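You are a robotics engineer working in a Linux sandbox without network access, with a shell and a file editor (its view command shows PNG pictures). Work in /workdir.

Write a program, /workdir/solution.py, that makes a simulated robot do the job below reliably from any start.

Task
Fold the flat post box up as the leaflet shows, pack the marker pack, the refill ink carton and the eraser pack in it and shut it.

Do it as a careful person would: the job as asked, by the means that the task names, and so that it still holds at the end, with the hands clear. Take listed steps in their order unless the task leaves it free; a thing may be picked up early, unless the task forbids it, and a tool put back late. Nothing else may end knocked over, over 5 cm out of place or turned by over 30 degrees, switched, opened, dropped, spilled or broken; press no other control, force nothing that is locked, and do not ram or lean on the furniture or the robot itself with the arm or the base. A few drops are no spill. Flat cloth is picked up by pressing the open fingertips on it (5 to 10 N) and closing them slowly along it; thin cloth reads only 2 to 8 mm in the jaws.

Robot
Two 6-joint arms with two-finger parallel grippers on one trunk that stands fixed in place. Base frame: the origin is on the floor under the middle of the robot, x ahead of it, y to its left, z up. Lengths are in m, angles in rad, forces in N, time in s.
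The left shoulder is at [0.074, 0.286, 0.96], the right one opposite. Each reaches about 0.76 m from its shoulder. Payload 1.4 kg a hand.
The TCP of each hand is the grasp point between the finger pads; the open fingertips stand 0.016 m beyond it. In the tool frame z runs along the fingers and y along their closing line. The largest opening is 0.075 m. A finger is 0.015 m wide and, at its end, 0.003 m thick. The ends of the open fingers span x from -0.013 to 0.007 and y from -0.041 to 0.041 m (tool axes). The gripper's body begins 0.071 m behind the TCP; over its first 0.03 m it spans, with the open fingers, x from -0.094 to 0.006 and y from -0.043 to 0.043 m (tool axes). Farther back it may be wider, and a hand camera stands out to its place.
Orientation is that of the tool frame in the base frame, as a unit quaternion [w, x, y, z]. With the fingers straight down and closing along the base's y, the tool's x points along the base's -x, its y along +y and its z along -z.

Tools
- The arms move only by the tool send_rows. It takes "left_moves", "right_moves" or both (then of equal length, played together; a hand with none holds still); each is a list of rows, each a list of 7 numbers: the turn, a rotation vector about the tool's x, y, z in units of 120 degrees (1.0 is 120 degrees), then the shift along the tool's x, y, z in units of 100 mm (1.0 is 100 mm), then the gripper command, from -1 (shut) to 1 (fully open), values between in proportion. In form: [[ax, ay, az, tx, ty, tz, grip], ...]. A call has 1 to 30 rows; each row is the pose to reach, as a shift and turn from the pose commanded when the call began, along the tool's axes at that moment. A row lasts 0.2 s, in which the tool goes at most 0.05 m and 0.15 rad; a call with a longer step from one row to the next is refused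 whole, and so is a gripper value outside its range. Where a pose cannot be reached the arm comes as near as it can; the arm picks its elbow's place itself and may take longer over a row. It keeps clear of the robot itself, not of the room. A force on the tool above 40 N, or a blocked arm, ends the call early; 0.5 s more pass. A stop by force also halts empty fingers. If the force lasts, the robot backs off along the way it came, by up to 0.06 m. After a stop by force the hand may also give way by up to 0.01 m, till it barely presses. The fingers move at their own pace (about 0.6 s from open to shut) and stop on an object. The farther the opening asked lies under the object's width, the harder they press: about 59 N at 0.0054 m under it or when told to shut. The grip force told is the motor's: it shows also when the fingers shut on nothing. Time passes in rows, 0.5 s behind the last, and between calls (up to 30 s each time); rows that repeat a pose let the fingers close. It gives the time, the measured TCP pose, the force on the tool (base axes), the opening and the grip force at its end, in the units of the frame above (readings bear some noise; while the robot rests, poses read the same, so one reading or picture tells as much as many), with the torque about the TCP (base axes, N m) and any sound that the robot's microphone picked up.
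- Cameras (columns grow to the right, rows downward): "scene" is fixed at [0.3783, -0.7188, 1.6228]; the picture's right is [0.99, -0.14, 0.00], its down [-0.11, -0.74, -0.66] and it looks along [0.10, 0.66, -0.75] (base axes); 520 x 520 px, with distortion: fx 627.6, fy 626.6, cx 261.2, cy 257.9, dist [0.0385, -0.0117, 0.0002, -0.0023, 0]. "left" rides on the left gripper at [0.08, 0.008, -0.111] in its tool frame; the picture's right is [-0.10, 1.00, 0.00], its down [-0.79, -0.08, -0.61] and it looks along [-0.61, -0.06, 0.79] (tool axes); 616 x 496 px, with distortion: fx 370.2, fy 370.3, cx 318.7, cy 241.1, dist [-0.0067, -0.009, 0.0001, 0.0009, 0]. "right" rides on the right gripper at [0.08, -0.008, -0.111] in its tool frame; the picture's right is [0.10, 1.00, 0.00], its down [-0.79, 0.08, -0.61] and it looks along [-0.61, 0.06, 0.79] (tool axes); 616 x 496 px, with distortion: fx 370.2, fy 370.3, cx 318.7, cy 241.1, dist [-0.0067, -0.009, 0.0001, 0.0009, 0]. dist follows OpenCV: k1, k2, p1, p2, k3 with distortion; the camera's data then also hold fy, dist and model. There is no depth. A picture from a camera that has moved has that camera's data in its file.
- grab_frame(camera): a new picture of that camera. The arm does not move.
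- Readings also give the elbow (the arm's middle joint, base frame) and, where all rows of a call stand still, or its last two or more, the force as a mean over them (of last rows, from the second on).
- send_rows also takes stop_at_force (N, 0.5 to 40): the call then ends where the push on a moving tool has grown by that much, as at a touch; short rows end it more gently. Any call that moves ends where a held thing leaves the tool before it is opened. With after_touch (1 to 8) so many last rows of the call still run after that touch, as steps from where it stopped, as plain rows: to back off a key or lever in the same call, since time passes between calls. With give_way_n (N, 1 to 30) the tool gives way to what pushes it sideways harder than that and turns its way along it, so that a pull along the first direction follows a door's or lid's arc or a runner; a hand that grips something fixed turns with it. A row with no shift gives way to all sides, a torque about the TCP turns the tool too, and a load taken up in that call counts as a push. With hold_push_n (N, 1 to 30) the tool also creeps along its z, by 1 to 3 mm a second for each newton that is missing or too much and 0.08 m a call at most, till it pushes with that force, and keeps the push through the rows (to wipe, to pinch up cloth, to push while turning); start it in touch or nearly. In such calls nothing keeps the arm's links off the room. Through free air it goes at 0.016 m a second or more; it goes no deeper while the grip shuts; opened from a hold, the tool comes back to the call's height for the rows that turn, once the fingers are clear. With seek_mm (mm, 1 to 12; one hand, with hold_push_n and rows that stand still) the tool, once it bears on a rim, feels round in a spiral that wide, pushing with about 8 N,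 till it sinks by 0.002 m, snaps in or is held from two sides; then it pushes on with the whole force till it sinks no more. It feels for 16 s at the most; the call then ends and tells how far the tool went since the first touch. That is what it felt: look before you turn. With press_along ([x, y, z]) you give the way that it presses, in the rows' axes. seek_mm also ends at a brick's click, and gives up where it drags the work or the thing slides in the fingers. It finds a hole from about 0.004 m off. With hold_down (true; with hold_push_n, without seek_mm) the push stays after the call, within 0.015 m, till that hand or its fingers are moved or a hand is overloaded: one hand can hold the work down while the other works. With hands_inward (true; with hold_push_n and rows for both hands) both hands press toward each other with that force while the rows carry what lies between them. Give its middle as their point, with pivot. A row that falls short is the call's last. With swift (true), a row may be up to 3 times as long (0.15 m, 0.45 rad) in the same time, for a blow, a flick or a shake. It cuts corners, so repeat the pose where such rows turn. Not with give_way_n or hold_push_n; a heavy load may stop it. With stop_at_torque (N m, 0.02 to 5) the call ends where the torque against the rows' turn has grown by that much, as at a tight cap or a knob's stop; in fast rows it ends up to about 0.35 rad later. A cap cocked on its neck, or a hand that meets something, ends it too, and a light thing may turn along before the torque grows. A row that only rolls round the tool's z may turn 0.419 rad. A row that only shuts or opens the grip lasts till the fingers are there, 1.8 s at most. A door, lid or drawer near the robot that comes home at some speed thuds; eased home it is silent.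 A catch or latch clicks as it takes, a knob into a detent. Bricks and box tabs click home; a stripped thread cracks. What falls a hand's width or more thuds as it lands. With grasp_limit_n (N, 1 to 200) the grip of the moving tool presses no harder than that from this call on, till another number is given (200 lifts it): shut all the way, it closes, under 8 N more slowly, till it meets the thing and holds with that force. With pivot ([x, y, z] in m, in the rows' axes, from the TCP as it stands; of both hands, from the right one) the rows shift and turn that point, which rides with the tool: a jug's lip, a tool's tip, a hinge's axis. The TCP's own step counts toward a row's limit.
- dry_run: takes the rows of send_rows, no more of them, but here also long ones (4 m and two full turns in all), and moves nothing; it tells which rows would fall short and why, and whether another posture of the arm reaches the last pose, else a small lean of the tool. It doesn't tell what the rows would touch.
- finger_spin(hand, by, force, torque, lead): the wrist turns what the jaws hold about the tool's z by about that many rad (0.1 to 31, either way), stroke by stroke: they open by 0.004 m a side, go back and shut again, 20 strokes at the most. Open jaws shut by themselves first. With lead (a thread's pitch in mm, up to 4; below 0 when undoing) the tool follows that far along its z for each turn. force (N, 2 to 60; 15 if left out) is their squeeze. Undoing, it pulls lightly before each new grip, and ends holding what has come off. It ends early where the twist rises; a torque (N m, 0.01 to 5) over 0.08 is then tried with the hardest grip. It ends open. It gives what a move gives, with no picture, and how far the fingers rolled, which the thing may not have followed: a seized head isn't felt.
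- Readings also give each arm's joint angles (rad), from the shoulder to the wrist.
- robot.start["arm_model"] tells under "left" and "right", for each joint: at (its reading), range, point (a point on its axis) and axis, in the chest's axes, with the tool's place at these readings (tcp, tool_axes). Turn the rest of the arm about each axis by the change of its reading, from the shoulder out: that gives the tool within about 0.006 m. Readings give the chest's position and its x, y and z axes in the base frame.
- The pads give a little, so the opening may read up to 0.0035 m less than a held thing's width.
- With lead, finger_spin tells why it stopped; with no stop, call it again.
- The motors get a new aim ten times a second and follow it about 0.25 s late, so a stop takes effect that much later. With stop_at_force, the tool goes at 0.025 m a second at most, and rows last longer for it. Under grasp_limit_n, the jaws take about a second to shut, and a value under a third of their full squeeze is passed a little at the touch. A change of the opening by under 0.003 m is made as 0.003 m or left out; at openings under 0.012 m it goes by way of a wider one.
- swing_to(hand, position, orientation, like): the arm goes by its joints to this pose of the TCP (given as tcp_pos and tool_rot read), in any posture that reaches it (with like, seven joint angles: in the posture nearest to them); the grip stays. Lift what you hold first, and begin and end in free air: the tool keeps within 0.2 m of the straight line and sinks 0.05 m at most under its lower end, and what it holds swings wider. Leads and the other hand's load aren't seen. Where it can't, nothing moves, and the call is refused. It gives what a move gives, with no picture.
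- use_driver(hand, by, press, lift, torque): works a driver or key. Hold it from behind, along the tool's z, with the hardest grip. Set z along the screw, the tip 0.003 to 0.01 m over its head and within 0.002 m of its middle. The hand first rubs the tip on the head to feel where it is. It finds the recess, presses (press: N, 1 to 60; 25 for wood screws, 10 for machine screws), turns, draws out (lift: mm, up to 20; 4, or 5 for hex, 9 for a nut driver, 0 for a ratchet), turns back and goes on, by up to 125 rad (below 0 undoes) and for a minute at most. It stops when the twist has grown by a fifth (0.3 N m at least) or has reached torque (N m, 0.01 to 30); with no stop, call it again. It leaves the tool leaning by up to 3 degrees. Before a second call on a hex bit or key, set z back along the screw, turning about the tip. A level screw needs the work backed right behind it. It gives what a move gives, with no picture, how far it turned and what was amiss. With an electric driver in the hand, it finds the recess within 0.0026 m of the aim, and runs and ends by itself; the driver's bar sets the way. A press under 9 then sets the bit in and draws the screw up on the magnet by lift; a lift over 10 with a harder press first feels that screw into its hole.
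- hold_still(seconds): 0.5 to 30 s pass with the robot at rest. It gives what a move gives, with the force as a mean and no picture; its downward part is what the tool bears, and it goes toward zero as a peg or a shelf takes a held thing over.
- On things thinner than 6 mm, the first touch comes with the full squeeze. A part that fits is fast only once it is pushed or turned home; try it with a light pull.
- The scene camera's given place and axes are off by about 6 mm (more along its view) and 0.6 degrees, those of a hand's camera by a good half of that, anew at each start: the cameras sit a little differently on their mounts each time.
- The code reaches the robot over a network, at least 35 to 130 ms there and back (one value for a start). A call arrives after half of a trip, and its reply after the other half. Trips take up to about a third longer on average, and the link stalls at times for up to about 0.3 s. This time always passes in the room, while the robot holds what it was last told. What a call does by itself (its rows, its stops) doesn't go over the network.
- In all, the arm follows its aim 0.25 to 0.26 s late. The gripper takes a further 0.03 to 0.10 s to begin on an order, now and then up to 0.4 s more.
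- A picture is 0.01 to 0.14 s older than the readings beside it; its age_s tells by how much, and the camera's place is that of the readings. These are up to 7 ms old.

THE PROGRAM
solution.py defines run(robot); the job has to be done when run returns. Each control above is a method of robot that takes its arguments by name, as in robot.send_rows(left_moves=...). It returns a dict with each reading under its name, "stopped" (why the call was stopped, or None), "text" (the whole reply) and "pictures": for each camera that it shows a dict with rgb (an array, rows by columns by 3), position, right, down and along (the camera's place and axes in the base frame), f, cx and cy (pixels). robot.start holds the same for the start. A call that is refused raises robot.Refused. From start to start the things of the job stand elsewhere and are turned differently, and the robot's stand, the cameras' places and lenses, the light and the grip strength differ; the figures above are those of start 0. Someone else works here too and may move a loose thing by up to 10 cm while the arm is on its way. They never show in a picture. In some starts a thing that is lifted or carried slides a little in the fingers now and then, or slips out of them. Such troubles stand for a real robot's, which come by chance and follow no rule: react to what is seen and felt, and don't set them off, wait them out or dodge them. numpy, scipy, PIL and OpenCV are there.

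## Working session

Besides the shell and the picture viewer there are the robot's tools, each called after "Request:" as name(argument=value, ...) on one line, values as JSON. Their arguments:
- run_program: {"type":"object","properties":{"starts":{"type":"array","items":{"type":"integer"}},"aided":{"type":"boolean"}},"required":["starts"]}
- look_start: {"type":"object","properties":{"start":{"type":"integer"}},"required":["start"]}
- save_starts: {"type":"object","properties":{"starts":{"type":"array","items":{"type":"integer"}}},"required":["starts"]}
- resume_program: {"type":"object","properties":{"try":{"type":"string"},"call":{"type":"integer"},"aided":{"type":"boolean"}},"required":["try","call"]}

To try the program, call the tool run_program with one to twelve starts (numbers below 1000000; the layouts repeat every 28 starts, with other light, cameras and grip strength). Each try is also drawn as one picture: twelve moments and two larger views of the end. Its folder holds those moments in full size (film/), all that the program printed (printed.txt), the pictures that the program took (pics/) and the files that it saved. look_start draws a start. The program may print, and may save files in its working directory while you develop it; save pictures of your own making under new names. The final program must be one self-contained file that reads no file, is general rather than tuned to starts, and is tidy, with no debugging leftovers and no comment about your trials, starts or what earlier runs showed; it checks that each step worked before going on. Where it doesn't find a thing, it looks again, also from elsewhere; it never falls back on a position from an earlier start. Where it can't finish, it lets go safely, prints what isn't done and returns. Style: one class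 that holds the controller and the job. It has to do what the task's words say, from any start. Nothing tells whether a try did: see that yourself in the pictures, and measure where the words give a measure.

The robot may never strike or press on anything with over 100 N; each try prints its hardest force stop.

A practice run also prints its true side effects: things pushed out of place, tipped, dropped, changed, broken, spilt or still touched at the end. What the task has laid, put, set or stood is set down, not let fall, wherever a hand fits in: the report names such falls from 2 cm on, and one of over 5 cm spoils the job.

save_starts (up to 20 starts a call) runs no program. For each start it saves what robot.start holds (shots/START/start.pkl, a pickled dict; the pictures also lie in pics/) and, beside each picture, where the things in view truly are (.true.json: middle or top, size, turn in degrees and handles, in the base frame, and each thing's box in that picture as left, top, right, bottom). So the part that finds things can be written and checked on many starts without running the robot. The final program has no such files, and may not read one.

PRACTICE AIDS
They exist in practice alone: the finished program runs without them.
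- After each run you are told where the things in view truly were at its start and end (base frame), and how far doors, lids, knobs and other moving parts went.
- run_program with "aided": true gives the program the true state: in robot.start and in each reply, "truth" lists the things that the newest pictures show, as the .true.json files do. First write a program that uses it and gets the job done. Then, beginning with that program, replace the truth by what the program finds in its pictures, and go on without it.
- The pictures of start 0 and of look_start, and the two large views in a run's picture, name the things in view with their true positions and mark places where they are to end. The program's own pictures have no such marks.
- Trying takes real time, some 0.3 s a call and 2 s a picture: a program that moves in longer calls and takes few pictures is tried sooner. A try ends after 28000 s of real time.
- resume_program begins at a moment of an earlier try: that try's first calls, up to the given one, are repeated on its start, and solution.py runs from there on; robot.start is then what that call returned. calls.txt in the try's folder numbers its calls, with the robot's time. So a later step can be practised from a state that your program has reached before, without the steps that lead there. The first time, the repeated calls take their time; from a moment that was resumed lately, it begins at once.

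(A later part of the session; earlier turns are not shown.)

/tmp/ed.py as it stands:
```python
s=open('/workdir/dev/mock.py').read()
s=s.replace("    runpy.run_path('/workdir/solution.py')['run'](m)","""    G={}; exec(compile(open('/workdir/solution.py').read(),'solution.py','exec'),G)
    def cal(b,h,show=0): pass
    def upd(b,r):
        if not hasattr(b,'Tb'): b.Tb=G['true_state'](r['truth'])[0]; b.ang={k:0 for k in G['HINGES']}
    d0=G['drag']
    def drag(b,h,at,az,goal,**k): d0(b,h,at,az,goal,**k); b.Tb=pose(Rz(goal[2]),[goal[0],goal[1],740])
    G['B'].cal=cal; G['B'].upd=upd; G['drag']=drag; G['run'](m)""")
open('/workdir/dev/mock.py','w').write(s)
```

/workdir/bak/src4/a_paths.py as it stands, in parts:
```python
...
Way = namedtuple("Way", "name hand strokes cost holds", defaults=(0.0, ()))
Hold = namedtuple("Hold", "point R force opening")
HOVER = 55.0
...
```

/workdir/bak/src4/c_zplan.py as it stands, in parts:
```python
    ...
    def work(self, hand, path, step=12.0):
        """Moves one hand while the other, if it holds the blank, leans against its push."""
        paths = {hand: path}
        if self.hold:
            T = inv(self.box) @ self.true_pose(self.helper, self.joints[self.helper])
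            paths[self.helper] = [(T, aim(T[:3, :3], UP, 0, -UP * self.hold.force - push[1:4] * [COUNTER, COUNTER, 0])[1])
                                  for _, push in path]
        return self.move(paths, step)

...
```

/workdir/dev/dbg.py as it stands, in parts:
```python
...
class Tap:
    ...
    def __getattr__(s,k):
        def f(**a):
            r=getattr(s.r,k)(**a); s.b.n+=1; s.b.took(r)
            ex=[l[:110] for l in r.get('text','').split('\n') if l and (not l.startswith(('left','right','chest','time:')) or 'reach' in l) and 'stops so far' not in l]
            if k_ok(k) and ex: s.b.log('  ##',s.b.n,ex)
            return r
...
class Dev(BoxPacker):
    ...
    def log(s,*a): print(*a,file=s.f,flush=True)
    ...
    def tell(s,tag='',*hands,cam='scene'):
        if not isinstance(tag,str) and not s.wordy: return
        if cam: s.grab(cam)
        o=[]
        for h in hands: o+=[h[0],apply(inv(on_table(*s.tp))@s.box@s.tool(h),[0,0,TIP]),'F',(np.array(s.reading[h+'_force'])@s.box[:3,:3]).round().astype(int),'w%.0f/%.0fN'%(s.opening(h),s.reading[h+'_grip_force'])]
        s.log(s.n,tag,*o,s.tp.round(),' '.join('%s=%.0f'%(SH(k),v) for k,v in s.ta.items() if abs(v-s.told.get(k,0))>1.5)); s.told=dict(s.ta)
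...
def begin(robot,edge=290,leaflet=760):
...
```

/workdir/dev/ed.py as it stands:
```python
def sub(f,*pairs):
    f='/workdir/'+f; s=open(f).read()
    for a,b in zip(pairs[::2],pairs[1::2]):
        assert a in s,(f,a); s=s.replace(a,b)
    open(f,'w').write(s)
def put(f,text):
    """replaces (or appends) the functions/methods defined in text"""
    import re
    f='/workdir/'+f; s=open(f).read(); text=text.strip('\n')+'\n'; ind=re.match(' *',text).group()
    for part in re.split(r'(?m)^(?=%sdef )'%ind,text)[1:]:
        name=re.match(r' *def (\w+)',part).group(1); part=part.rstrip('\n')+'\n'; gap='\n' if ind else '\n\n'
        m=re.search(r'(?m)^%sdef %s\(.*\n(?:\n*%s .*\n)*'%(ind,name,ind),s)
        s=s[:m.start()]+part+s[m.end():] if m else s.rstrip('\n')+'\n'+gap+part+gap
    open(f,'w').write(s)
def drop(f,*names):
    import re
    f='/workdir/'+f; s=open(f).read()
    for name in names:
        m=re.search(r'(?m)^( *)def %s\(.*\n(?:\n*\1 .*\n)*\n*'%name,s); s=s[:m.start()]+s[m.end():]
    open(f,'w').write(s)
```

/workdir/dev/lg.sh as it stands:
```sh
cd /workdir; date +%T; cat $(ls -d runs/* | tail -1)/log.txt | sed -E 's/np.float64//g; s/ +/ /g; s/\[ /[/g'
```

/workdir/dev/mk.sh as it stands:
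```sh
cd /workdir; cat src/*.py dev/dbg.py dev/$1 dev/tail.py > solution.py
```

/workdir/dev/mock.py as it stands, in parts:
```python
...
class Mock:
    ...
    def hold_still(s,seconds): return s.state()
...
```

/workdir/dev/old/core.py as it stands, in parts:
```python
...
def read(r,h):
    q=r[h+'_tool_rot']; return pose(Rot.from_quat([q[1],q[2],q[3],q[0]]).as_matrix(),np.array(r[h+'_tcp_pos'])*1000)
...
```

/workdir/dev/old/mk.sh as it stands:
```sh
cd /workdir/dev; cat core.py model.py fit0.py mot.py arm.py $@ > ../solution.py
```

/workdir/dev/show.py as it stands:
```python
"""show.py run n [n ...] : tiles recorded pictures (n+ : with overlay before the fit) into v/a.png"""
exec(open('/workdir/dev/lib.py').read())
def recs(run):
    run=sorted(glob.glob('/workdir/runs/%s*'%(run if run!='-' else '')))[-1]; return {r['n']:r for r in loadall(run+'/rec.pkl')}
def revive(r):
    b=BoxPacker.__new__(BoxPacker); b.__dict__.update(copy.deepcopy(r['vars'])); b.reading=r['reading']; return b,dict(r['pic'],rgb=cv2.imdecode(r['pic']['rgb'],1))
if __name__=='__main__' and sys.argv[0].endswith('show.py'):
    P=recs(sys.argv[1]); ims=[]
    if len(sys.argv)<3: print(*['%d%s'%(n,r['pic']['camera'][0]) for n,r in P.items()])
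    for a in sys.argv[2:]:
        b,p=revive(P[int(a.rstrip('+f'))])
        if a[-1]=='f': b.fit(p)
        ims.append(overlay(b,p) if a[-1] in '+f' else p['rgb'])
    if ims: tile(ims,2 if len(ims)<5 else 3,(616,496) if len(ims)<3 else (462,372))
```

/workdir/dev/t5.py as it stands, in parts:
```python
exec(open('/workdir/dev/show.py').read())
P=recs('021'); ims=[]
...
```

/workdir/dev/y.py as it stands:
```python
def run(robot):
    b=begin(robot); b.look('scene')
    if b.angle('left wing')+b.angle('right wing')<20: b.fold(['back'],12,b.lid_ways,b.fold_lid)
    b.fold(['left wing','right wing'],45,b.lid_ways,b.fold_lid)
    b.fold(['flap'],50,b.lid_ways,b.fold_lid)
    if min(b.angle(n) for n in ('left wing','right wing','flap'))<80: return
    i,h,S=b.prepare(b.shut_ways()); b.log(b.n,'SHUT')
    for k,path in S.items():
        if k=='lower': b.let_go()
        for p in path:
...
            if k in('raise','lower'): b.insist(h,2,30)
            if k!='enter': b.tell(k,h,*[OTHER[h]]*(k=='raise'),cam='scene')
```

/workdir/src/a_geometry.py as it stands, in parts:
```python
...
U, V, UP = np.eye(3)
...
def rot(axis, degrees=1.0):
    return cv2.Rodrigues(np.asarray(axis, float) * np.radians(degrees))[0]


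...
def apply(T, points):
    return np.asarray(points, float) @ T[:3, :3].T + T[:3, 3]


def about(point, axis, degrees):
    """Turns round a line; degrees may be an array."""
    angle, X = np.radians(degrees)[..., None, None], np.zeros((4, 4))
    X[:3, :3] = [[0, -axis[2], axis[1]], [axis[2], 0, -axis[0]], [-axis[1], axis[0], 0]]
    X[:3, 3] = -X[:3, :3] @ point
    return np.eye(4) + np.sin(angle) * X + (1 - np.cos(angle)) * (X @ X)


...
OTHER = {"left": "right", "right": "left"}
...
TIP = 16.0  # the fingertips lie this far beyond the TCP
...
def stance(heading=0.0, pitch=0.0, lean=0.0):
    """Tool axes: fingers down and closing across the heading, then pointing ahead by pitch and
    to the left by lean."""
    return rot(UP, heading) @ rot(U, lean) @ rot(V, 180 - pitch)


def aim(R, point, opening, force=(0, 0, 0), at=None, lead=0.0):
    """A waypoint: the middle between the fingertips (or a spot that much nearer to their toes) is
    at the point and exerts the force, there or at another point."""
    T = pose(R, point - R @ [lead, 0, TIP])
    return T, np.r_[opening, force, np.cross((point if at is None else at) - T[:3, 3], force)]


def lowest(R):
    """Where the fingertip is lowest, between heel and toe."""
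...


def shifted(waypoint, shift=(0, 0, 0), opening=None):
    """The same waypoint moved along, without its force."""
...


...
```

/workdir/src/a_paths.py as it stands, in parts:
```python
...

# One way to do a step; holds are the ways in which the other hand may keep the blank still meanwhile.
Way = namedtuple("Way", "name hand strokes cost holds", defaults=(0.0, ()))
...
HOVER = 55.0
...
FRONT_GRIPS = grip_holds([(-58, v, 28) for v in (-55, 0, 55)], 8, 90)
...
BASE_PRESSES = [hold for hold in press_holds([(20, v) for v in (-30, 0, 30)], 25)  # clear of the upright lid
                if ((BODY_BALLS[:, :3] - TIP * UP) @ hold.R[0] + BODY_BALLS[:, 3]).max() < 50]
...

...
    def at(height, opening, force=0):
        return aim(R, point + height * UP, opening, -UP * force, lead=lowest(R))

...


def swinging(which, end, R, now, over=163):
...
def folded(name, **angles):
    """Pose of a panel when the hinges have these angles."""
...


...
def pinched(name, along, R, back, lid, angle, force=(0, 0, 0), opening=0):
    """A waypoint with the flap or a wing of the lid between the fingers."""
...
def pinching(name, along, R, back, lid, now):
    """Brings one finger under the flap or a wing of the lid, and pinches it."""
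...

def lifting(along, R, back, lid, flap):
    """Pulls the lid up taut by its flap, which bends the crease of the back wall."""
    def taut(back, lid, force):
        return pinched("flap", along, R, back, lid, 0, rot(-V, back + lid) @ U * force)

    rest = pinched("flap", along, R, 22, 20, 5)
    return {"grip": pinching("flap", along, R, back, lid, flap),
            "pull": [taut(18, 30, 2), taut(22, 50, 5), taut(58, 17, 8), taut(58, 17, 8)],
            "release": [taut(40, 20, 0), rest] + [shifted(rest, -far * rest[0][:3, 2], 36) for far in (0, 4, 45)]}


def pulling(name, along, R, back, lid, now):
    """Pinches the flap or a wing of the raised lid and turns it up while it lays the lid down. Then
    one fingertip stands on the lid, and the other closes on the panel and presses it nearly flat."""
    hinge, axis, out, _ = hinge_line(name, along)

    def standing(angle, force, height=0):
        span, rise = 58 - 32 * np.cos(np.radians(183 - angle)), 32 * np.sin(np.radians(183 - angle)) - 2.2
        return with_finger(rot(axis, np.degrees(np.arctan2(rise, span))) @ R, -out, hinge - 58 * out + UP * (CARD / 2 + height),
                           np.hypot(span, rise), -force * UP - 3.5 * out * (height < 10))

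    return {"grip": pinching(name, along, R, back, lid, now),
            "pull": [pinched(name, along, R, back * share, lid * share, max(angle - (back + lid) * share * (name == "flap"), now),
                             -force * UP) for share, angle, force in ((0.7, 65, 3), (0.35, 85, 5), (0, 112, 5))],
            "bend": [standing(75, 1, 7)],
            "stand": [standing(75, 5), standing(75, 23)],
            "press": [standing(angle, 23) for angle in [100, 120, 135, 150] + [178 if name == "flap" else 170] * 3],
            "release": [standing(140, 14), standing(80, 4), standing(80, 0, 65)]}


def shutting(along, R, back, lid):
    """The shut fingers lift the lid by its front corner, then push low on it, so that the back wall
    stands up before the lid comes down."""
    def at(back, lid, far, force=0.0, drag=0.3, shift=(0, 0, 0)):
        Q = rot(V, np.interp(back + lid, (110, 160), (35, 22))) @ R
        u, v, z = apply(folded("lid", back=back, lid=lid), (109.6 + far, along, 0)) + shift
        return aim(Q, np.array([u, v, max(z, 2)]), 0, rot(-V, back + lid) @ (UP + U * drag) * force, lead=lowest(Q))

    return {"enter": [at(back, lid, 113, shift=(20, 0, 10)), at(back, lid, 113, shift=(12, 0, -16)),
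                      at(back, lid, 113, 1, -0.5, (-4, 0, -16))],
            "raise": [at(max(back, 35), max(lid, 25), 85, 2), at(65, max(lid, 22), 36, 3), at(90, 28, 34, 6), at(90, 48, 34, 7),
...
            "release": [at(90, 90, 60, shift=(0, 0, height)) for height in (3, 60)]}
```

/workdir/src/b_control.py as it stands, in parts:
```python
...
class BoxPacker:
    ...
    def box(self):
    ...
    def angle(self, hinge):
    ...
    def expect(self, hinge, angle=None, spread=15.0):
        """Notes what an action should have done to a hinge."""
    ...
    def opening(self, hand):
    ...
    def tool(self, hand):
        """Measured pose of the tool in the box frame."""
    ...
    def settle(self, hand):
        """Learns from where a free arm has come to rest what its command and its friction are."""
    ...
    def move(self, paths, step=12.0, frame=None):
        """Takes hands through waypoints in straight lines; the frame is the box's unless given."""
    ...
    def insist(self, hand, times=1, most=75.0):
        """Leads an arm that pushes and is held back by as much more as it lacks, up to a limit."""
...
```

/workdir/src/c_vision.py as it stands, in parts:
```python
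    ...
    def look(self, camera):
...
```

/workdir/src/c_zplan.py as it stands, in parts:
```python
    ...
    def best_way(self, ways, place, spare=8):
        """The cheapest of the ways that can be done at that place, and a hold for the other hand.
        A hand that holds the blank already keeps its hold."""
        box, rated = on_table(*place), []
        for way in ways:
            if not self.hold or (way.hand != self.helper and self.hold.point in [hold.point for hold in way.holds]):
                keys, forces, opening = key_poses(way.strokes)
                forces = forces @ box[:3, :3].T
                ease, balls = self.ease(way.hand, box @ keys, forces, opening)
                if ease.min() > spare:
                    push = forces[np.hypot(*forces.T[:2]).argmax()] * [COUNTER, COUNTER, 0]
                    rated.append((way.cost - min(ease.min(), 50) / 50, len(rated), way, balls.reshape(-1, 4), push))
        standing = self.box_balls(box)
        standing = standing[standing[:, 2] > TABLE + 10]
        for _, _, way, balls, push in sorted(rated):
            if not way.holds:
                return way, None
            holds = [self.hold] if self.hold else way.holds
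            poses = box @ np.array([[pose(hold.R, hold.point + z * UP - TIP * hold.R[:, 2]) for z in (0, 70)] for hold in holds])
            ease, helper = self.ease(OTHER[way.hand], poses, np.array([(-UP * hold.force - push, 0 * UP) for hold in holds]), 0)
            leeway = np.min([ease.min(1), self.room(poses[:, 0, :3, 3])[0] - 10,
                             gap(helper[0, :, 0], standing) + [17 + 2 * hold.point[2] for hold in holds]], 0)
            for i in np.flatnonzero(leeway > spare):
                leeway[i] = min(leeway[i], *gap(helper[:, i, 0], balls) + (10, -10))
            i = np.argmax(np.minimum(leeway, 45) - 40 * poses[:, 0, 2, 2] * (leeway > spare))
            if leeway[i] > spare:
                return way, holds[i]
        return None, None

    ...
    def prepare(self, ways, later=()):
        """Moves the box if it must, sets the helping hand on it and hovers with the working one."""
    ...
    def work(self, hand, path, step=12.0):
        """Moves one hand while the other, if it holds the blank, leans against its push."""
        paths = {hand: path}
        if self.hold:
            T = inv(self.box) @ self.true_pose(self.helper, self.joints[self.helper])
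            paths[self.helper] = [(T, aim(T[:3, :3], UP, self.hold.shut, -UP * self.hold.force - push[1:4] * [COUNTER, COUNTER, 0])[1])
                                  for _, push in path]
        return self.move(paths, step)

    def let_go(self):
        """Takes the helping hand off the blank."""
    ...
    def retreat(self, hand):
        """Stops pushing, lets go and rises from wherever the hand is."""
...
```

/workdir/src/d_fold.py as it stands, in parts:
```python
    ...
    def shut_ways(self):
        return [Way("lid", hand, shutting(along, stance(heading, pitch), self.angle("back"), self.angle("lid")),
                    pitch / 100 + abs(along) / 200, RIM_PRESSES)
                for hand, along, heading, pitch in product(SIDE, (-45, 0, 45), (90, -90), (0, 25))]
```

View /workdir/v/a.png

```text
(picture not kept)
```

```bash
cd /workdir; python3 - <<'E'
exec(open('dev/ed.py').read())
sub('src/a_paths.py','Hold = namedtuple("Hold", "point R force opening")','Hold = namedtuple("Hold", "point R force opening shut", defaults=(0, 0))',
'''CORNER_GRIPS = [hold for hold in FRONT_GRIPS if hold.R[1, 2] * hold.point[1] < -30]  # clear of the closing lid
''','''RIM_PRESSES = [Hold((-55, v, 53), rot(V, -22) @ stance(heading, pitch), 21, 8, 8)  # clear of the closing lid
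               for v in (-40, 0, 40) for heading in (90, -90) for pitch in (0, 15, 30)]
''',
'''at(90, 48, 34, 7),
                      at(90, 60, 45, 6), at(90, 64, 75, 4)],
            "lower": [at(88, 78, 75, 4, -0.2), at(90, 90, 75, 8, 0), at(90, 90, 75, 20, 0)],
            "release": [at(90, 90, 75,''','''at(90, 48, 34, 7),
                      at(90, 60, 45, 6), at(90, 70, 55, 6), at(90, 78, 60, 6)],
            "lower": [at(90, 90, 60, 8, 0), at(90, 92, 60, 14, 0)],
            "release": [at(90, 90, 60,''')
put('src/a_paths.py','''
def holding(point, R, force, opening, shut):
    """Takes a standing wall between the fingers, or sets their tips on the card, and presses down."""
    def at(height, opening, force=0):
        return aim(R, point + height * UP, opening, -UP * force, lead=lowest(R))

    return {"hold": [at(3, opening), at(3, shut)] + [at(0, shut)] * (3 if opening > shut else 1) + [at(0, shut, force)],
            "release": [at(0, shut), at(2, opening), at(4, opening), at(6, opening), shifted(at(6, opening), -60 * R[:, 2])]}
''')
sub('src/c_zplan.py','aim(T[:3, :3], UP, 0, -UP','aim(T[:3, :3], UP, self.hold.shut, -UP',
'+ [17 + 2 * hold.opening for hold in holds]], 0)','+ [17 + 2 * hold.point[2] for hold in holds]], 0)')
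sub('src/d_fold.py','CORNER_GRIPS','RIM_PRESSES')
sub('dev/dbg.py','Hold.__new__.__defaults__=(0,); ','')
sub('dev/y.py',"b.work(h,[p],8)\n","if not b.work(h,[p],8): return b.retreat(h)\n","b.tell(k,h,cam='scene')","b.tell(k,h,*[OTHER[h]]*(k=='raise'),cam='scene')")
E
sh dev/mk.sh y.py; python3 dev/mock.py 055 346
```

```text
resumed 055_start0 346
carry to [510.5  62.7 128.8] left 1 
way lid left [-0.6 -0.  -0.8] [-55  40  53] [ 0.3 -0.5 -0.8]
358 SHUT
 mock ok 385 calls 50.6 s
```

Request:
resume_program(try="055_start0", call=346, aided=true)

```text
start 0: the program ran to its end; ended at 780 s after 59 calls; force stops 0; side effects: post box lid is still touched; picture: runs/056_start0/film.png
truly, at the start (base frame, m): flat post box middle [0.441, 0.028, 0.741], turned -80.0 degrees; marker pack middle [0.481, -0.239, 0.758], turned 106.0 degrees; flat post box inside top [0.442, 0.029, 0.743], turned -80.0 degrees; refill ink carton middle [0.568, -0.238, 0.76], turned 99.0 degrees; eraser pack middle [0.639, -0.19, 0.757], turned 111.0 degrees; flat post box inner wall middle [0.303, 0.005, 0.741], turned to -0.0 degrees (shut 90.0, open 0.0); flat post box wall top middle [0.329, 0.009, 0.741], turned to -0.0 degrees (shut 90.0, open 0.0); flat post box front wall middle [0.356, 0.014, 0.741], turned to -0.0 degrees (shut 90.0, open 0.0); flat post box left front ear middle [0.335, 0.128, 0.741], turned to -0.0 degrees (shut 90.0, open 0.0); flat post box right front ear middle [0.374, -0.1, 0.741], turned to -0.0 degrees (shut 90.0, open 0.0); flat post box left side middle [0.421, 0.142, 0.741], turned to 0.0 degrees (shut 90.0, open 0.0); flat post box right side middle [0.46, -0.086, 0.741], turned to 0.0 degrees (shut 90.0, open 0.0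); flat post box back wall middle [0.525, 0.043, 0.741], turned to -0.0 degrees (shut 90.0, open 0.0); flat post box left back ear middle [0.505, 0.156, 0.741], turned to 0.0 degrees (shut 90.0, open 0.0); flat post box right back ear middle [0.544, -0.071, 0.741], turned to 0.0 degrees (shut 90.0, open 0.0); flat post box lid middle [0.605, 0.056, 0.741], turned to -0.0 degrees (shut 90.0, open 0.0)
truly, at the end (base frame, m): flat post box middle [0.551, -0.005, 0.741], turned 19.0 degrees; marker pack middle [0.481, -0.239, 0.758], turned 106.0 degrees; flat post box inside top [0.55, -0.004, 0.743], turned 19.0 degrees; refill ink carton middle [0.568, -0.238, 0.76], turned 99.0 degrees; eraser pack middle [0.639, -0.19, 0.757], turned 111.0 degrees; flat post box lid middle [0.525, 0.07, 0.837], turned to 43.5 degrees (shut 90.0, open 0.0); flat post box lid flap middle [0.534, 0.043, 0.89], turned to 88.7 degrees (shut 90.0, open 0.0); flat post box left lid wing middle [0.448, 0.025, 0.837], turned to 89.5 degrees (shut 90.0, open 0.0); flat post box wall top middle [0.57, -0.061, 0.79], turned to 82.3 degrees (shut 90.0, open 0.0); flat post box back wall middle [0.526, 0.066, 0.761], turned to 55.5 degrees (shut 90.0, open 0.0); flat post box left front ear middle [0.511, -0.081, 0.766], turned to 89.6 degrees (shut 90.0, open 0.0); flat post box right lid wing middle [0.614, 0.082, 0.837], turned to 87.1 degrees (shut 90.0, open 0.0); flat post box left side middle [0.464, -0.035, 0.766], turned to 89.9 degrees (shut 90.0, open 0.0); flat post box inner wall middle [0.569, -0.057, 0.767], turned to 96.7 degrees (shut 90.0, open 0.0); flat post box front wall middle [0.571, -0.064, 0.766], turned to 89.4 degrees (shut 90.0, open 0.0); flat post box left back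 ear middle [0.47, 0.03, 0.766], turned to 87.3 degrees (shut 90.0, open 0.0)
truly, parts that move: flat post box inner wall turns from 90 (shut) to 0 (open) degrees: -0 at the start, -0 to 97.1 on the way, 96.7 at the end; flat post box wall top turns from 90 (shut) to 0 (open) degrees: -0 at the start, -0 to 85.2 on the way, 82.3 at the end; flat post box front wall turns from 90 (shut) to 0 (open) degrees: -0 at the start, -0 to 90.5 on the way, 89.4 at the end; flat post box left front ear turns from 90 (shut) to 0 (open) degrees: -0 at the start, -0 to 90 on the way, 89.6 at the end; flat post box right front ear turns from 90 (shut) to 0 (open) degrees: -0 at the start, -0 to 90 on the way, 89.8 at the end; flat post box left side turns from 90 (shut) to 0 (open) degrees: 0 at the start, 0 to 90 on the way, 89.9 at the end; flat post box right side turns from 90 (shut) to 0 (open) degrees: 0 at the start, 0 to 89 on the way, 89 at the end; flat post box back wall turns from 90 (shut) to 0 (open) degrees: -0 at the start, -0.1 to 91.4 on the way, 55.5 at the end
```

```bash
cd /workdir; sh dev/lg.sh | cut -c1-200
```

```text
17:44:32
resumed 055_start0 346
carry to [510.5 62.9 128.7] left 1 
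way lid left [-0.6 -0. -0.8] [-55 40 53] [0.3 -0.5 -0.8]
363 SHUT
370 raise l [143. 0.5 107.3] F [3 3 -1] w0/40N r [-54.3 38.3 50.6] F [0 6 24] w8/0N [516. 68. 128.] back=34 lid=30
374 raise l [86.4 3.5 77.8] F [4 2 0] w0/40N r [-53.9 39.2 49.7] F [-1 2 24] w8/0N [516. 68. 129.] back=56 lbe=87 lid=40
378 raise l [43.4 0.6 82.9] F [5 5 4] w0/39N r [-53.5 38.6 50.1] F [-3 4 24] w8/0N [516. 68. 128.] back=90 lbe=90 rbe=90 lid=34
380 raise l [39.5 2. 75. ] F [6 4 3] w0/40N r [-53.6 38.6 50.1] F [-3 3 25] w8/0N [516. 68. 128.] lid=44
384 raise l [33.2 2.9 71. ] F [12 3 6] w0/40N r [-53.9 38.5 50.1] F [-4 3 24] w8/0N [516. 68. 129.] lid=55
388 raise l [30.8 4.6 70.8] F [18 1 14] w0/40N r [-54.4 38.2 50.4] F [-2 5 24] w7/0N [517. 68. 128.] lbe=106 rbe=106
392 raise l [30.4 4.4 69.8] F [20 2 20] w0/39N r [-55.8 38. 50.2] F [-3 4 24] w7/0N [517. 68. 128.] lbe=111 rbe=112
397 lower l [47.2 4.7 61. ] F [-6 -3 10] w0/40N [551. 13. 105.] back=85 lbe=89 rbe=89 lid=74 flap=88
401 lower l [49.7 7.6 57.2] F [-4 -2 17] w0/40N [551. 13. 105.] 
403 release l [54.4 10.7 63.6] F [-9 -7 -1] w0/40N [546. 15. 106.] lid=57
405 release l [82.1 12.5 110. ] F [-1 0 -3] w0/40N [551. -5. 109.] back=56 lbe=87 lid=44
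```

```bash
cd /workdir; python3 - <<'E'
exec(open('dev/show.py').read())
P=recs('055')
for n in (341,343):
    b,p=revive(P[n]); T=b.tool('left'); print(np.degrees(np.arcsin(T[2,1])), apply(T,[(7,s*b.opening('left')/2,16) for s in(1,-1)]))
exec(open('dev/ed.py').read())
sub('src/a_paths.py','Hold((-55, v, 53), rot(V, -22)','Hold((-59.5, v, 52), rot(V, -30)')
sub('dev/y.py',"b=begin(robot); b.look('scene')","""b=begin(robot)
    T=b.tool('left'); S=pulling('flap',0,stance(90 if T[1,0]<0 else -90,25),0,0,0)
    b.reading=b.robot.hold_still(seconds=10); b.tell('held','left',cam='left'); b.work('left',S['release'],16); b.settle('left'); b.expect('flap',100); b.tell('free','left',cam='left'); b.look('left')""",
"b.tell(k,h,*[OTHER[h]]*(k=='raise'),cam='scene')","b.tell(k,h,*[OTHER[h]]*(p is S['raise'][-1]),cam=OTHER[h] if k=='raise' else 'scene')")
E
sh dev/mk.sh y.py; python3 dev/mock.py 055 343
```

```text
22.482678748417232 [[231.8   2.1  29.6]
 [164.7   1.3   1.9]]
2.452691988587259 [[197.6   2.5   5.1]
 [172.6   2.7   4. ]]
resumed 055_start0 342
carry to [509.3  61.3 128. ] left 1 
way lid left [-0.6 -0.  -0.8] [-59.5  40.   52. ] [ 0.4 -0.5 -0.8]
356 SHUT
 mock ok 383 calls 53.4 s
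```

Request:
resume_program(try="055_start0", call=343, aided=true)

```text
start 0: the program ran to its end; ended at 788 s after 61 calls; force stops 0; side effects: post box lid is still touched; picture: runs/057_start0/film.png
truly, at the start (base frame, m): flat post box middle [0.441, 0.028, 0.741], turned -80.0 degrees; marker pack middle [0.481, -0.239, 0.758], turned 106.0 degrees; flat post box inside top [0.442, 0.029, 0.743], turned -80.0 degrees; refill ink carton middle [0.568, -0.238, 0.76], turned 99.0 degrees; eraser pack middle [0.639, -0.19, 0.757], turned 111.0 degrees; flat post box inner wall middle [0.303, 0.005, 0.741], turned to -0.0 degrees (shut 90.0, open 0.0); flat post box wall top middle [0.329, 0.009, 0.741], turned to -0.0 degrees (shut 90.0, open 0.0); flat post box front wall middle [0.356, 0.014, 0.741], turned to -0.0 degrees (shut 90.0, open 0.0); flat post box left front ear middle [0.335, 0.128, 0.741], turned to -0.0 degrees (shut 90.0, open 0.0); flat post box right front ear middle [0.374, -0.1, 0.741], turned to -0.0 degrees (shut 90.0, open 0.0); flat post box left side middle [0.421, 0.142, 0.741], turned to 0.0 degrees (shut 90.0, open 0.0); flat post box right side middle [0.46, -0.086, 0.741], turned to 0.0 degrees (shut 90.0, open 0.0); flat post box back wall middle [0.525, 0.043, 0.741], turned to -0.0 degrees (shut 90.0, open 0.0); flat post box left back ear middle [0.505, 0.156, 0.741], turned to 0.0 degrees (shut 90.0, open 0.0); flat post box right back ear middle [0.544, -0.071, 0.741], turned to 0.0 degrees (shut 90.0, open 0.0); flat post box lid middle [0.605, 0.056, 0.741], turned to -0.0 degrees (shut 90.0, open 0.0)
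truly, at the end (base frame, m): flat post box middle [0.53, 0.034, 0.741], turned 38.0 degrees; marker pack middle [0.481, -0.239, 0.758], turned 106.0 degrees; flat post box inside top [0.529, 0.035, 0.743], turned 38.0 degrees; refill ink carton middle [0.568, -0.238, 0.76], turned 99.0 degrees; eraser pack middle [0.639, -0.19, 0.757], turned 111.0 degrees; flat post box lid middle [0.5, 0.072, 0.832], turned to 58.2 degrees (shut 90.0, open 0.0); flat post box lid flap middle [0.528, 0.036, 0.864], turned to 103.1 degrees (shut 90.0, open 0.0); flat post box left front ear middle [0.516, -0.05, 0.766], turned to 89.6 degrees (shut 90.0, open 0.0); flat post box wall top middle [0.566, -0.012, 0.79], turned to 89.4 degrees (shut 90.0, open 0.0); flat post box right lid wing middle [0.58, 0.113, 0.824], turned to 87.2 degrees (shut 90.0, open 0.0); flat post box left lid wing middle [0.441, 0.006, 0.824], turned to 89.7 degrees (shut 90.0, open 0.0); flat post box back wall middle [0.486, 0.09, 0.764], turned to 66.7 degrees (shut 90.0, open 0.0); flat post box left side middle [0.457, -0.022, 0.766], turned to 89.9 degrees (shut 90.0, open 0.0); flat post box inner wall middle [0.563, -0.009, 0.766], turned to 89.7 degrees (shut 90.0, open 0.0); flat post box front wall middle [0.568, -0.015, 0.766], turned to 89.4 degrees (shut 90.0, open 0.0); flat post box right back ear middle [0.545, 0.12, 0.766], turned to 88.0 degrees (shut 90.0, open 0.0)
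truly, parts that move: flat post box inner wall turns from 90 (shut) to 0 (open) degrees: -0 at the start, -0 to 97.1 on the way, 89.7 at the end; flat post box wall top turns from 90 (shut) to 0 (open) degrees: -0 at the start, -0 to 89.5 on the way, 89.4 at the end; flat post box front wall turns from 90 (shut) to 0 (open) degrees: -0 at the start, -0 to 90.6 on the way, 89.4 at the end; flat post box left front ear turns from 90 (shut) to 0 (open) degrees: -0 at the start, -0 to 90.1 on the way, 89.6 at the end; flat post box right front ear turns from 90 (shut) to 0 (open) degrees: -0 at the start, -0 to 89.6 on the way, 89.6 at the end; flat post box left side turns from 90 (shut) to 0 (open) degrees: 0 at the start, 0 to 90 on the way, 89.9 at the end; flat post box right side turns from 90 (shut) to 0 (open) degrees: 0 at the start, 0 to 89 on the way, 89 at the end; flat post box back wall turns from 90 (shut) to 0 (open) degrees: -0 at the start, -0.1 to 90.6 on the way, 66.7 at the end
```

```bash
cd /workdir; sh dev/lg.sh | cut -c1-200
```

```text
17:50:51
resumed 055_start0 343
345 held l [184.8 -5.3 5.5] F [-2 -2 22] w25/0N [511. 137. 129.] flap=172
347 free l [195.5 -7.1 85.1] F [1 1 -2] w71/0N [511. 138. 129.] back=5 lid=7 flap=104
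348 look l 0.78 [-3. -0. -0.5] flap=107(104)
carry to [507.6 62.8 128.2] left 1 
way lid left [-0.6 -0. -0.8] [-59.5 40. 52. ] [0.4 -0.5 -0.8]
363 look l 0.76 [-3. 0.4 -0.3] 
364 SHUT
371 raise l [144.4 -0.2 109.3] F [1 0 1] w0/45N [513. 63. 128.] back=30 lid=32 tilt=2
374 raise l [88.1 3.9 78.2] F [2 0 2] w0/45N [513. 64. 128.] inner=93 top=86 back=57 lbe=87 rbe=87 lid=38 tilt=0
378 raise l [48.2 2.7 78.1] F [-1 -2 2] w0/45N [513. 64. 128.] inner=91 top=88 back=90 lbe=90 rbe=90 lid=32
381 raise l [40.1 4.5 73.1] F [7 3 4] w0/45N [513. 64. 128.] lid=45
385 raise l [32. 5. 67.5] F [8 2 2] w0/46N [513. 64. 128.] lid=63
389 raise l [8.6 0.6 68.8] F [2 0 2] w0/45N [513. 64. 128.] lid=73
391 raise l [5.4 0. 62.1] F [8 4 3] w0/45N r [-59.4 38.4 45.4] F [-1 6 21] w9/5N [513. 64. 128.] lid=81
396 lower l [5.3 0.5 49.8] F [5 3 4] w0/46N [517. 62. 128.] lid=94
400 lower l [7.3 1.4 48. ] F [1 -2 12] w0/45N [517. 62. 128.] 
402 release l [4.3 -0.6 58.2] F [3 0 0] w0/45N [510. 62. 127.] lid=87
404 release l [40.5 -0.7 109.2] F [0 0 -3] w0/45N [530. 34. 128.] back=67 rbe=88 lid=58
```

```bash
cd /workdir; python3 - <<'E'
exec(open('dev/ed.py').read())
open('dev/y.py','w').write('''def run(robot):
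    b=begin(robot)
    i,h,S=b.prepare(b.shut_ways()); b.log(b.n,'SHUT')
    for k,path in S.items():
        if k=='lower': b.let_go()
        if k=='release': b.reading=b.robot.hold_still(seconds=10)
        for j,p in enumerate(path):
            if not b.work(h,[p],8): return b.retreat(h)
            if k in('raise','lower'): b.insist(h,2,30)
            if k!='enter' and (k!='raise' or j>2): b.tell(k,h,*[OTHER[h]]*(p is S['raise'][-1]),cam=OTHER[h] if k=='raise' else 'scene')
''')
sub('src/a_paths.py','at(90, 60, 45, 6), at(90, 70, 55, 6), at(90, 78, 60, 6)]','at(90, 60, 45, 6), at(83, 72, 45, 5, -0.4), at(84, 84, 50, 6, -0.3)]','at(90, 92, 60, 14, 0)','at(90, 92, 60, 22, 0)')
E
sh dev/mk.sh y.py; python3 dev/mock.py 055 346
```

```text
resumed 056_start0 347
carry to [510.5  62.9 128.7] left 1 
way lid left [-0.6 -0.  -0.8] [-59.5  40.   52. ] [ 0.4 -0.5 -0.8]
359 SHUT
 mock ok 388 calls 52.8 s
```

Request:
resume_program(try="055_start0", call=346, aided=true)

```text
start 0: the program ran to its end; ended at 789 s after 54 calls; force stops 0; side effects: post box lid is still touched; picture: runs/058_start0/film.png
truly, at the start (base frame, m): flat post box middle [0.441, 0.028, 0.741], turned -80.0 degrees; marker pack middle [0.481, -0.239, 0.758], turned 106.0 degrees; flat post box inside top [0.442, 0.029, 0.743], turned -80.0 degrees; refill ink carton middle [0.568, -0.238, 0.76], turned 99.0 degrees; eraser pack middle [0.639, -0.19, 0.757], turned 111.0 degrees; flat post box inner wall middle [0.303, 0.005, 0.741], turned to -0.0 degrees (shut 90.0, open 0.0); flat post box wall top middle [0.329, 0.009, 0.741], turned to -0.0 degrees (shut 90.0, open 0.0); flat post box front wall middle [0.356, 0.014, 0.741], turned to -0.0 degrees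 (shut 90.0, open 0.0); flat post box left front ear middle [0.335, 0.128, 0.741], turned to -0.0 degrees (shut 90.0, open 0.0); flat post box right front ear middle [0.374, -0.1, 0.741], turned to -0.0 degrees (shut 90.0, open 0.0); flat post box left side middle [0.421, 0.142, 0.741], turned to 0.0 degrees (shut 90.0, open 0.0); flat post box right side middle [0.46, -0.086, 0.741], turned to 0.0 degrees (shut 90.0, open 0.0); flat post box back wall middle [0.525, 0.043, 0.741], turned to -0.0 degrees (shut 90.0, open 0.0); flat post box left back ear middle [0.505, 0.156, 0.741], turned to 0.0 degrees (shut 90.0, open 0.0); flat post box right back ear middle [0.544, -0.071, 0.741], turned to 0.0 degrees (shut 90.0, open 0.0); flat post box lid middle [0.605, 0.056, 0.741], turned to -0.0 degrees (shut 90.0, open 0.0)
truly, at the end (base frame, m): flat post box middle [0.547, 0.027, 0.741], turned 38.0 degrees; marker pack middle [0.481, -0.239, 0.758], turned 106.0 degrees; flat post box inside top [0.546, 0.028, 0.743], turned 38.0 degrees; refill ink carton middle [0.568, -0.238, 0.76], turned 99.0 degrees; eraser pack middle [0.639, -0.19, 0.757], turned 111.0 degrees; flat post box lid flap middle [0.528, 0.051, 0.877], turned to 94.3 degrees (shut 90.0, open 0.0); flat post box lid middle [0.504, 0.081, 0.833], turned to 57.4 degrees (shut 90.0, open 0.0); flat post box left lid wing middle [0.446, 0.014, 0.829], turned to 89.7 degrees (shut 90.0, open 0.0); flat post box right lid wing middle [0.584, 0.121, 0.829], turned to 87.2 degrees (shut 90.0, open 0.0); flat post box back wall middle [0.5, 0.087, 0.761], turned to 54.2 degrees (shut 90.0, open 0.0); flat post box left back ear middle [0.459, 0.034, 0.766], turned to 87.2 degrees (shut 90.0, open 0.0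); flat post box right back ear middle [0.561, 0.114, 0.766], turned to 87.0 degrees (shut 90.0, open 0.0); flat post box wall top middle [0.583, -0.019, 0.789], turned to 91.6 degrees (shut 90.0, open 0.0); flat post box left side middle [0.474, -0.029, 0.766], turned to 89.9 degrees (shut 90.0, open 0.0); flat post box right side middle [0.619, 0.083, 0.766], turned to 89.6 degrees (shut 90.0, open 0.0); flat post box inner wall middle [0.58, -0.016, 0.766], turned to 87.6 degrees (shut 90.0, open 0.0)
truly, parts that move: flat post box inner wall turns from 90 (shut) to 0 (open) degrees: -0 at the start, -0 to 97.1 on the way, 87.6 at the end; flat post box wall top turns from 90 (shut) to 0 (open) degrees: -0 at the start, -0 to 91.6 on the way, 91.6 at the end; flat post box front wall turns from 90 (shut) to 0 (open) degrees: -0 at the start, -0 to 90.6 on the way, 89.4 at the end; flat post box left front ear turns from 90 (shut) to 0 (open) degrees: -0 at the start, -0 to 90.5 on the way, 89.6 at the end; flat post box right front ear turns from 90 (shut) to 0 (open) degrees: -0 at the start, -0 to 90.1 on the way, 90.1 at the end; flat post box left side turns from 90 (shut) to 0 (open) degrees: 0 at the start, 0 to 89.9 on the way, 89.9 at the end; flat post box right side turns from 90 (shut) to 0 (open) degrees: 0 at the start, 0 to 89.6 on the way, 89.6 at the end; flat post box back wall turns from 90 (shut) to 0 (open) degrees: -0 at the start, -0 to 90.6 on the way, 54.2 at the end
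```

```bash
cd /workdir; sh dev/lg.sh | cut -c1-200
```

```text
17:57:18
resumed 056_start0 346
carry to [510.5 62.9 128.7] left 1 
way lid left [-0.6 -0. -0.8] [-59.5 40. 52. ] [0.4 -0.5 -0.8]
362 SHUT
376 raise l [40. 2.4 76. ] F [4 3 4] w0/45N [515. 66. 128.] inner=89 top=90 back=90 lbe=90 rbe=90 lid=42
380 raise l [31.4 2.7 68.4] F [6 1 4] w0/46N [515. 66. 128.] lid=62
384 raise l [31.7 2.7 66.1] F [0 -2 5] w0/46N [515. 66. 128.] lid=64
388 raise l [21.6 3.1 57.2] F [-3 -3 1] w0/0N r [-63.6 34.7 50.3] F [0 -1 1] w9/0N [516. 68. 128.] lid=86
391 lower l [21.2 3.3 51.9] F [11 6 4] w0/0N [526. 54. 128.] lid=93
395 lower l [22.3 3.3 49.7] F [10 3 24] w0/0N [526. 54. 128.] 
398 release l [37. 0.4 80.4] F [-9 -5 -2] w0/0N [538. 42. 128.] back=81 lbe=89 lid=61
400 release l [59.7 -0.6 131.3] F [4 4 -3] w0/0N [547. 27. 128.] back=54 lbe=87 rbe=87 lid=57
```

```bash
cd /workdir; python3 - <<'E'
exec(open('dev/ed.py').read())
put('src/a_paths.py','''
def lifting(along, R, back, lid, flap):
    """Pulls the lid up taut by its flap, which bends the crease of the back wall, then turns the flap in."""
    def held(back, lid, flap, pull=0, press=0):
        return pinched("flap", along, R, back, lid, flap, rot(-V, back + lid) @ U * pull - press * UP)

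    rest = held(5, 7, 60)
    return {"grip": pinching("flap", along, R, back, lid, flap),
            "raise": [held(18, 30, 0, 2), held(22, 50, 0, 5), held(58, 17, 0, 8), held(58, 17, 0, 8)],
            "turn": [held(40, 20, 0), held(10, 12, 60, press=3), held(0, 0, 112, press=5), held(0, 0, 112, press=5)],
            "release": [rest] + [shifted(rest, -far * rest[0][:3, 2], 36) for far in (0, 4, 60)]}


def shutting(along, R, back, lid):
    """The shut fingers lift the lid by its front corner, then push low on it, so that the back wall
    stands up before the lid comes half down."""
    def at(back, lid, far, force=0.0, drag=0.3, shift=(0, 0, 0)):
        Q = rot(V, np.interp(back + lid, (110, 145), (35, 24))) @ R
        u, v, z = apply(folded("lid", back=back, lid=lid), (109.6 + far, along, 0)) + shift
        return aim(Q, np.array([u, v, max(z, 2)]), 0, rot(-V, back + lid) @ (UP + U * drag) * force, lead=lowest(Q))

    return {"enter": [at(back, lid, 113, shift=(40, 0, 10)), at(back, lid, 113, shift=(26, 0, -16)),
                      at(back, lid, 113, 1, -0.5, (-4, 0, -16))],
            "raise": [at(max(back, 35), max(lid, 25), 85, 2), at(65, max(lid, 22), 38, 3)],
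            "bend": [at(90, 28, 36, 6), at(90, 45, 36, 7), at(90, 54, 38, 7, 0)]}


def tucking(along, R, rest):
    """The shut fingers meet the flap of the half shut lid, push it in and lead it behind the front wall."""
    def at(lid, flap, force=0.0):
        T = folded("flap", back=87, lid=lid, flap=flap)
        return aim(R, apply(T, (249, along, -2)), 0, T[:3, 2] * force, lead=lowest(R))

    return {"enter": [shifted(at(42, rest), (-30, 0, 0)), at(42, rest), at(55, rest)],
            "bend": [at(58, 82, 3), at(60, 105, 7)],
            "lower": [at(79, 102, 7)],
            "release": [shifted(at(79, 100), shift) for shift in ((-20, 0, 5), (-50, 0, 50))]}
''')
sub('src/a_paths.py','rot(V, -30) @ stance','rot(V, -35) @ stance')
open('dev/y.py','w').write('''def run(robot):
    b=begin(robot)
    if b.n==336:
        T=b.tool('left'); b.work('left',lifting(0,stance(90 if T[1,0]<0 else -90,25),0,0,0)['release'],16); b.settle('left'); b.expect('flap',58); b.expect('back',5); b.expect('lid',7); b.look('left')
    i,h,S=b.prepare(b.shut_ways()); o=OTHER[h]; hold=b.hold; b.log(b.n,'SHUT')
    b.work(h,S['enter']+S['raise'],8)
    for p in S['bend']: b.work(h,[p],8); b.insist(h,2,30)
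    b.tell('half',h,o)
    here=b.tool(h); b.extra[h]*=0
    def lower(by,force,ahead=0.):
        return aim(here[:3,:3],apply(about((61.6,0,49.4),-V,by)@here,TIP*UP),0,-force*UP-ahead*U)
    b.work(h,[lower(0,7,1)]*2); b.tell('keep',h,o)
    b.let_go(); b.tell('free',h,o); b.look(o); here=b.tool(h)
    K=tucking(hold.point[1]*0.6,hold.R,b.angle('flap'))
    b.move({o:K['enter']},8); b.tell('enter',h,o)
    b.move({o:K['bend'],h:[lower(3,5,3),lower(5,5,5)]},6); b.insist(o,2,30); b.tell('bend',h,o)
    b.move({o:K['lower'],h:[lower(24,9,5)]},6); b.insist(o,2,30); b.tell('lower',h,o)
    b.move({o:K['release'],h:[lower(24,9,0)]},12); b.tell('off',h,o)
    b.move({h:[lower(40,16)]},6); b.reading=b.robot.hold_still(seconds=8); b.tell('press',h)
    b.move({h:[shifted((b.tool(h),[0]),z*UP) for z in(2,8,110)]}); b.reading=b.robot.hold_still(seconds=10); b.tell('end',h)
''')
sub('dev/dbg.py',"if k_ok(k) and ex:","if r.get('stopped') and not ex: ex=[str(r['stopped'])[:100]]\n            if k_ok(k) and ex:")
E
sh dev/mk.sh y.py; python3 dev/mock.py 055 336
```

```text
call 358 right at limit [0.39, 1.11, 0.58, 1.05, 0.92, -0.0]
call 365 right at limit [0.3, 1.32, 0.39, 1.09, 0.87, -0.12]
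resumed 055_start0 335
carry to [509.3  61.3 128. ] left 1 
way lid left [-0.6 -0.  -0.8] [-59.5  40.   52. ] [ 0.5 -0.5 -0.7]
347 SHUT
 mock ok 369 calls 59.2 s
```

```bash
cd /workdir; python3 - <<'E'
exec(open('dev/ed.py').read())
sub('src/a_paths.py','''# One way to do a step; holds are the ways in which the other hand may keep the blank still meanwhile.
Way = namedtuple("Way", "name hand strokes cost holds", defaults=(0.0, ()))''','''# One way to do a step; holds are the ways in which the other hand may keep the blank still meanwhile,
# and aid is a push that it has to be able to give afterwards.
Way = namedtuple("Way", "name hand strokes cost holds aid", defaults=(0.0, (), np.zeros(3)))''')
sub('src/c_zplan.py','(-UP * hold.force - push, 0 * UP)','(-UP * hold.force - push, box[:3, :3] @ way.aid)')
sub('src/d_fold.py','RIM_PRESSES)','RIM_PRESSES, 16 * U)')
sub('dev/y.py','b.n==336','b.n<=336')
E
sh dev/mk.sh y.py; python3 dev/mock.py 055 336
```

```text
call 366 right at limit [0.3, 1.32, 0.39, 1.09, 0.87, -0.12]
resumed 055_start0 335
carry to [509.3  61.3 128. ] left 1 
way lid left [-0.6 -0.  -0.8] [-59.5  40.   52. ] [ 0.5 -0.5 -0.7]
348 SHUT
 mock ok 370 calls 61.8 s
```

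```bash
cd /workdir; python3 - <<'E'
exec(open('dev/ed.py').read())
sub('src/c_zplan.py','(-UP * hold.force - push, box[:3, :3] @ way.aid)','(-UP * hold.force - push, 0 * UP, box[:3, :3] @ way.aid)','for z in (0, 70)]','for z in (0, 70, 0)]')
sub('src/d_fold.py','16 * U)','14 * U)')
E
sh dev/mk.sh y.py; python3 dev/mock.py 055 336
```

```text
call 366 right at limit [0.3, 1.32, 0.39, 1.09, 0.87, -0.12]
resumed 055_start0 335
carry to [509.3  61.3 128. ] left 1 
way lid left [-0.6 -0.  -0.8] [-59.5  40.   52. ] [ 0.5 -0.5 -0.7]
348 SHUT
 mock ok 370 calls 61.8 s
```

```bash
cd /workdir; sed -i 's/hold.point\[1\]\*0.6/hold.point[1]/' dev/y.py; sh dev/mk.sh y.py; python3 dev/mock.py 055 336
```

```text
resumed 055_start0 335
carry to [509.3  61.3 128. ] left 1 
way lid left [-0.6 -0.  -0.8] [-59.5  40.   52. ] [ 0.5 -0.5 -0.7]
348 SHUT
 mock ok 370 calls 61.4 s
```

Request:
resume_program(try="055_start0", call=336, aided=true)

```text
start 0: the program ran to its end; ended at 791 s after 53 calls; force stops 0; side effects: post box flap is still touched; picture: runs/059_start0/film.png
truly, at the start (base frame, m): flat post box middle [0.441, 0.028, 0.741], turned -80.0 degrees; marker pack middle [0.481, -0.239, 0.758], turned 106.0 degrees; flat post box inside top [0.442, 0.029, 0.743], turned -80.0 degrees; refill ink carton middle [0.568, -0.238, 0.76], turned 99.0 degrees; eraser pack middle [0.639, -0.19, 0.757], turned 111.0 degrees; flat post box inner wall middle [0.303, 0.005, 0.741], turned to -0.0 degrees (shut 90.0, open 0.0); flat post box wall top middle [0.329, 0.009, 0.741], turned to -0.0 degrees (shut 90.0, open 0.0); flat post box front wall middle [0.356, 0.014, 0.741], turned to -0.0 degrees (shut 90.0, open 0.0); flat post box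 left front ear middle [0.335, 0.128, 0.741], turned to -0.0 degrees (shut 90.0, open 0.0); flat post box right front ear middle [0.374, -0.1, 0.741], turned to -0.0 degrees (shut 90.0, open 0.0); flat post box left side middle [0.421, 0.142, 0.741], turned to 0.0 degrees (shut 90.0, open 0.0); flat post box right side middle [0.46, -0.086, 0.741], turned to 0.0 degrees (shut 90.0, open 0.0); flat post box back wall middle [0.525, 0.043, 0.741], turned to -0.0 degrees (shut 90.0, open 0.0); flat post box left back ear middle [0.505, 0.156, 0.741], turned to 0.0 degrees (shut 90.0, open 0.0); flat post box right back ear middle [0.544, -0.071, 0.741], turned to 0.0 degrees (shut 90.0, open 0.0); flat post box lid middle [0.605, 0.056, 0.741], turned to -0.0 degrees (shut 90.0, open 0.0)
truly, at the end (base frame, m): flat post box middle [0.53, 0.045, 0.741], turned 41.0 degrees; marker pack middle [0.481, -0.239, 0.758], turned 106.0 degrees; flat post box inside top [0.529, 0.046, 0.743], turned 41.0 degrees; refill ink carton middle [0.568, -0.238, 0.76], turned 99.0 degrees; eraser pack middle [0.639, -0.19, 0.757], turned 111.0 degrees; flat post box lid flap middle [0.56, 0.012, 0.847], turned to 50.2 degrees (shut 90.0, open 0.0); flat post box wall top middle [0.569, 0.001, 0.79], turned to 83.0 degrees (shut 90.0, open 0.0); flat post box left front ear middle [0.522, -0.04, 0.766], turned to 89.6 degrees (shut 90.0, open 0.0); flat post box front wall middle [0.571, -0.001, 0.766], turned to 89.4 degrees (shut 90.0, open 0.0); flat post box inner wall middle [0.567, 0.004, 0.767], turned to 96.1 degrees (shut 90.0, open 0.0); flat post box left lid wing middle [0.459, -0.006, 0.808], turned to 89.7 degrees (shut 90.0, open 0.0); flat post box lid middle [0.517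, 0.061, 0.821], turned to 63.2 degrees (shut 90.0, open 0.0); flat post box left side middle [0.462, -0.016, 0.766], turned to 89.9 degrees (shut 90.0, open 0.0); flat post box right front ear middle [0.616, 0.043, 0.766], turned to 89.6 degrees (shut 90.0, open 0.0); flat post box back wall middle [0.488, 0.094, 0.765], turned to 82.5 degrees (shut 90.0, open 0.0); flat post box right lid wing middle [0.59, 0.11, 0.808], turned to 87.2 degrees (shut 90.0, open 0.0)
truly, parts that move: flat post box inner wall turns from 90 (shut) to 0 (open) degrees: -0 at the start, -0 to 97.1 on the way, 96.1 at the end; flat post box wall top turns from 90 (shut) to 0 (open) degrees: -0 at the start, -0 to 85.2 on the way, 83 at the end; flat post box front wall turns from 90 (shut) to 0 (open) degrees: -0 at the start, -0 to 90.6 on the way, 89.4 at the end; flat post box left front ear turns from 90 (shut) to 0 (open) degrees: -0 at the start, -0 to 90.1 on the way, 89.6 at the end; flat post box right front ear turns from 90 (shut) to 0 (open) degrees: -0 at the start, -0 to 90.1 on the way, 89.6 at the end; flat post box left side turns from 90 (shut) to 0 (open) degrees: 0 at the start, 0 to 90 on the way, 89.9 at the end; flat post box right side turns from 90 (shut) to 0 (open) degrees: 0 at the start, 0 to 89 on the way, 89 at the end; flat post box back wall turns from 90 (shut) to 0 (open) degrees: -0 at the start, -0.1 to 90.6 on the way, 82.5 at the end
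```

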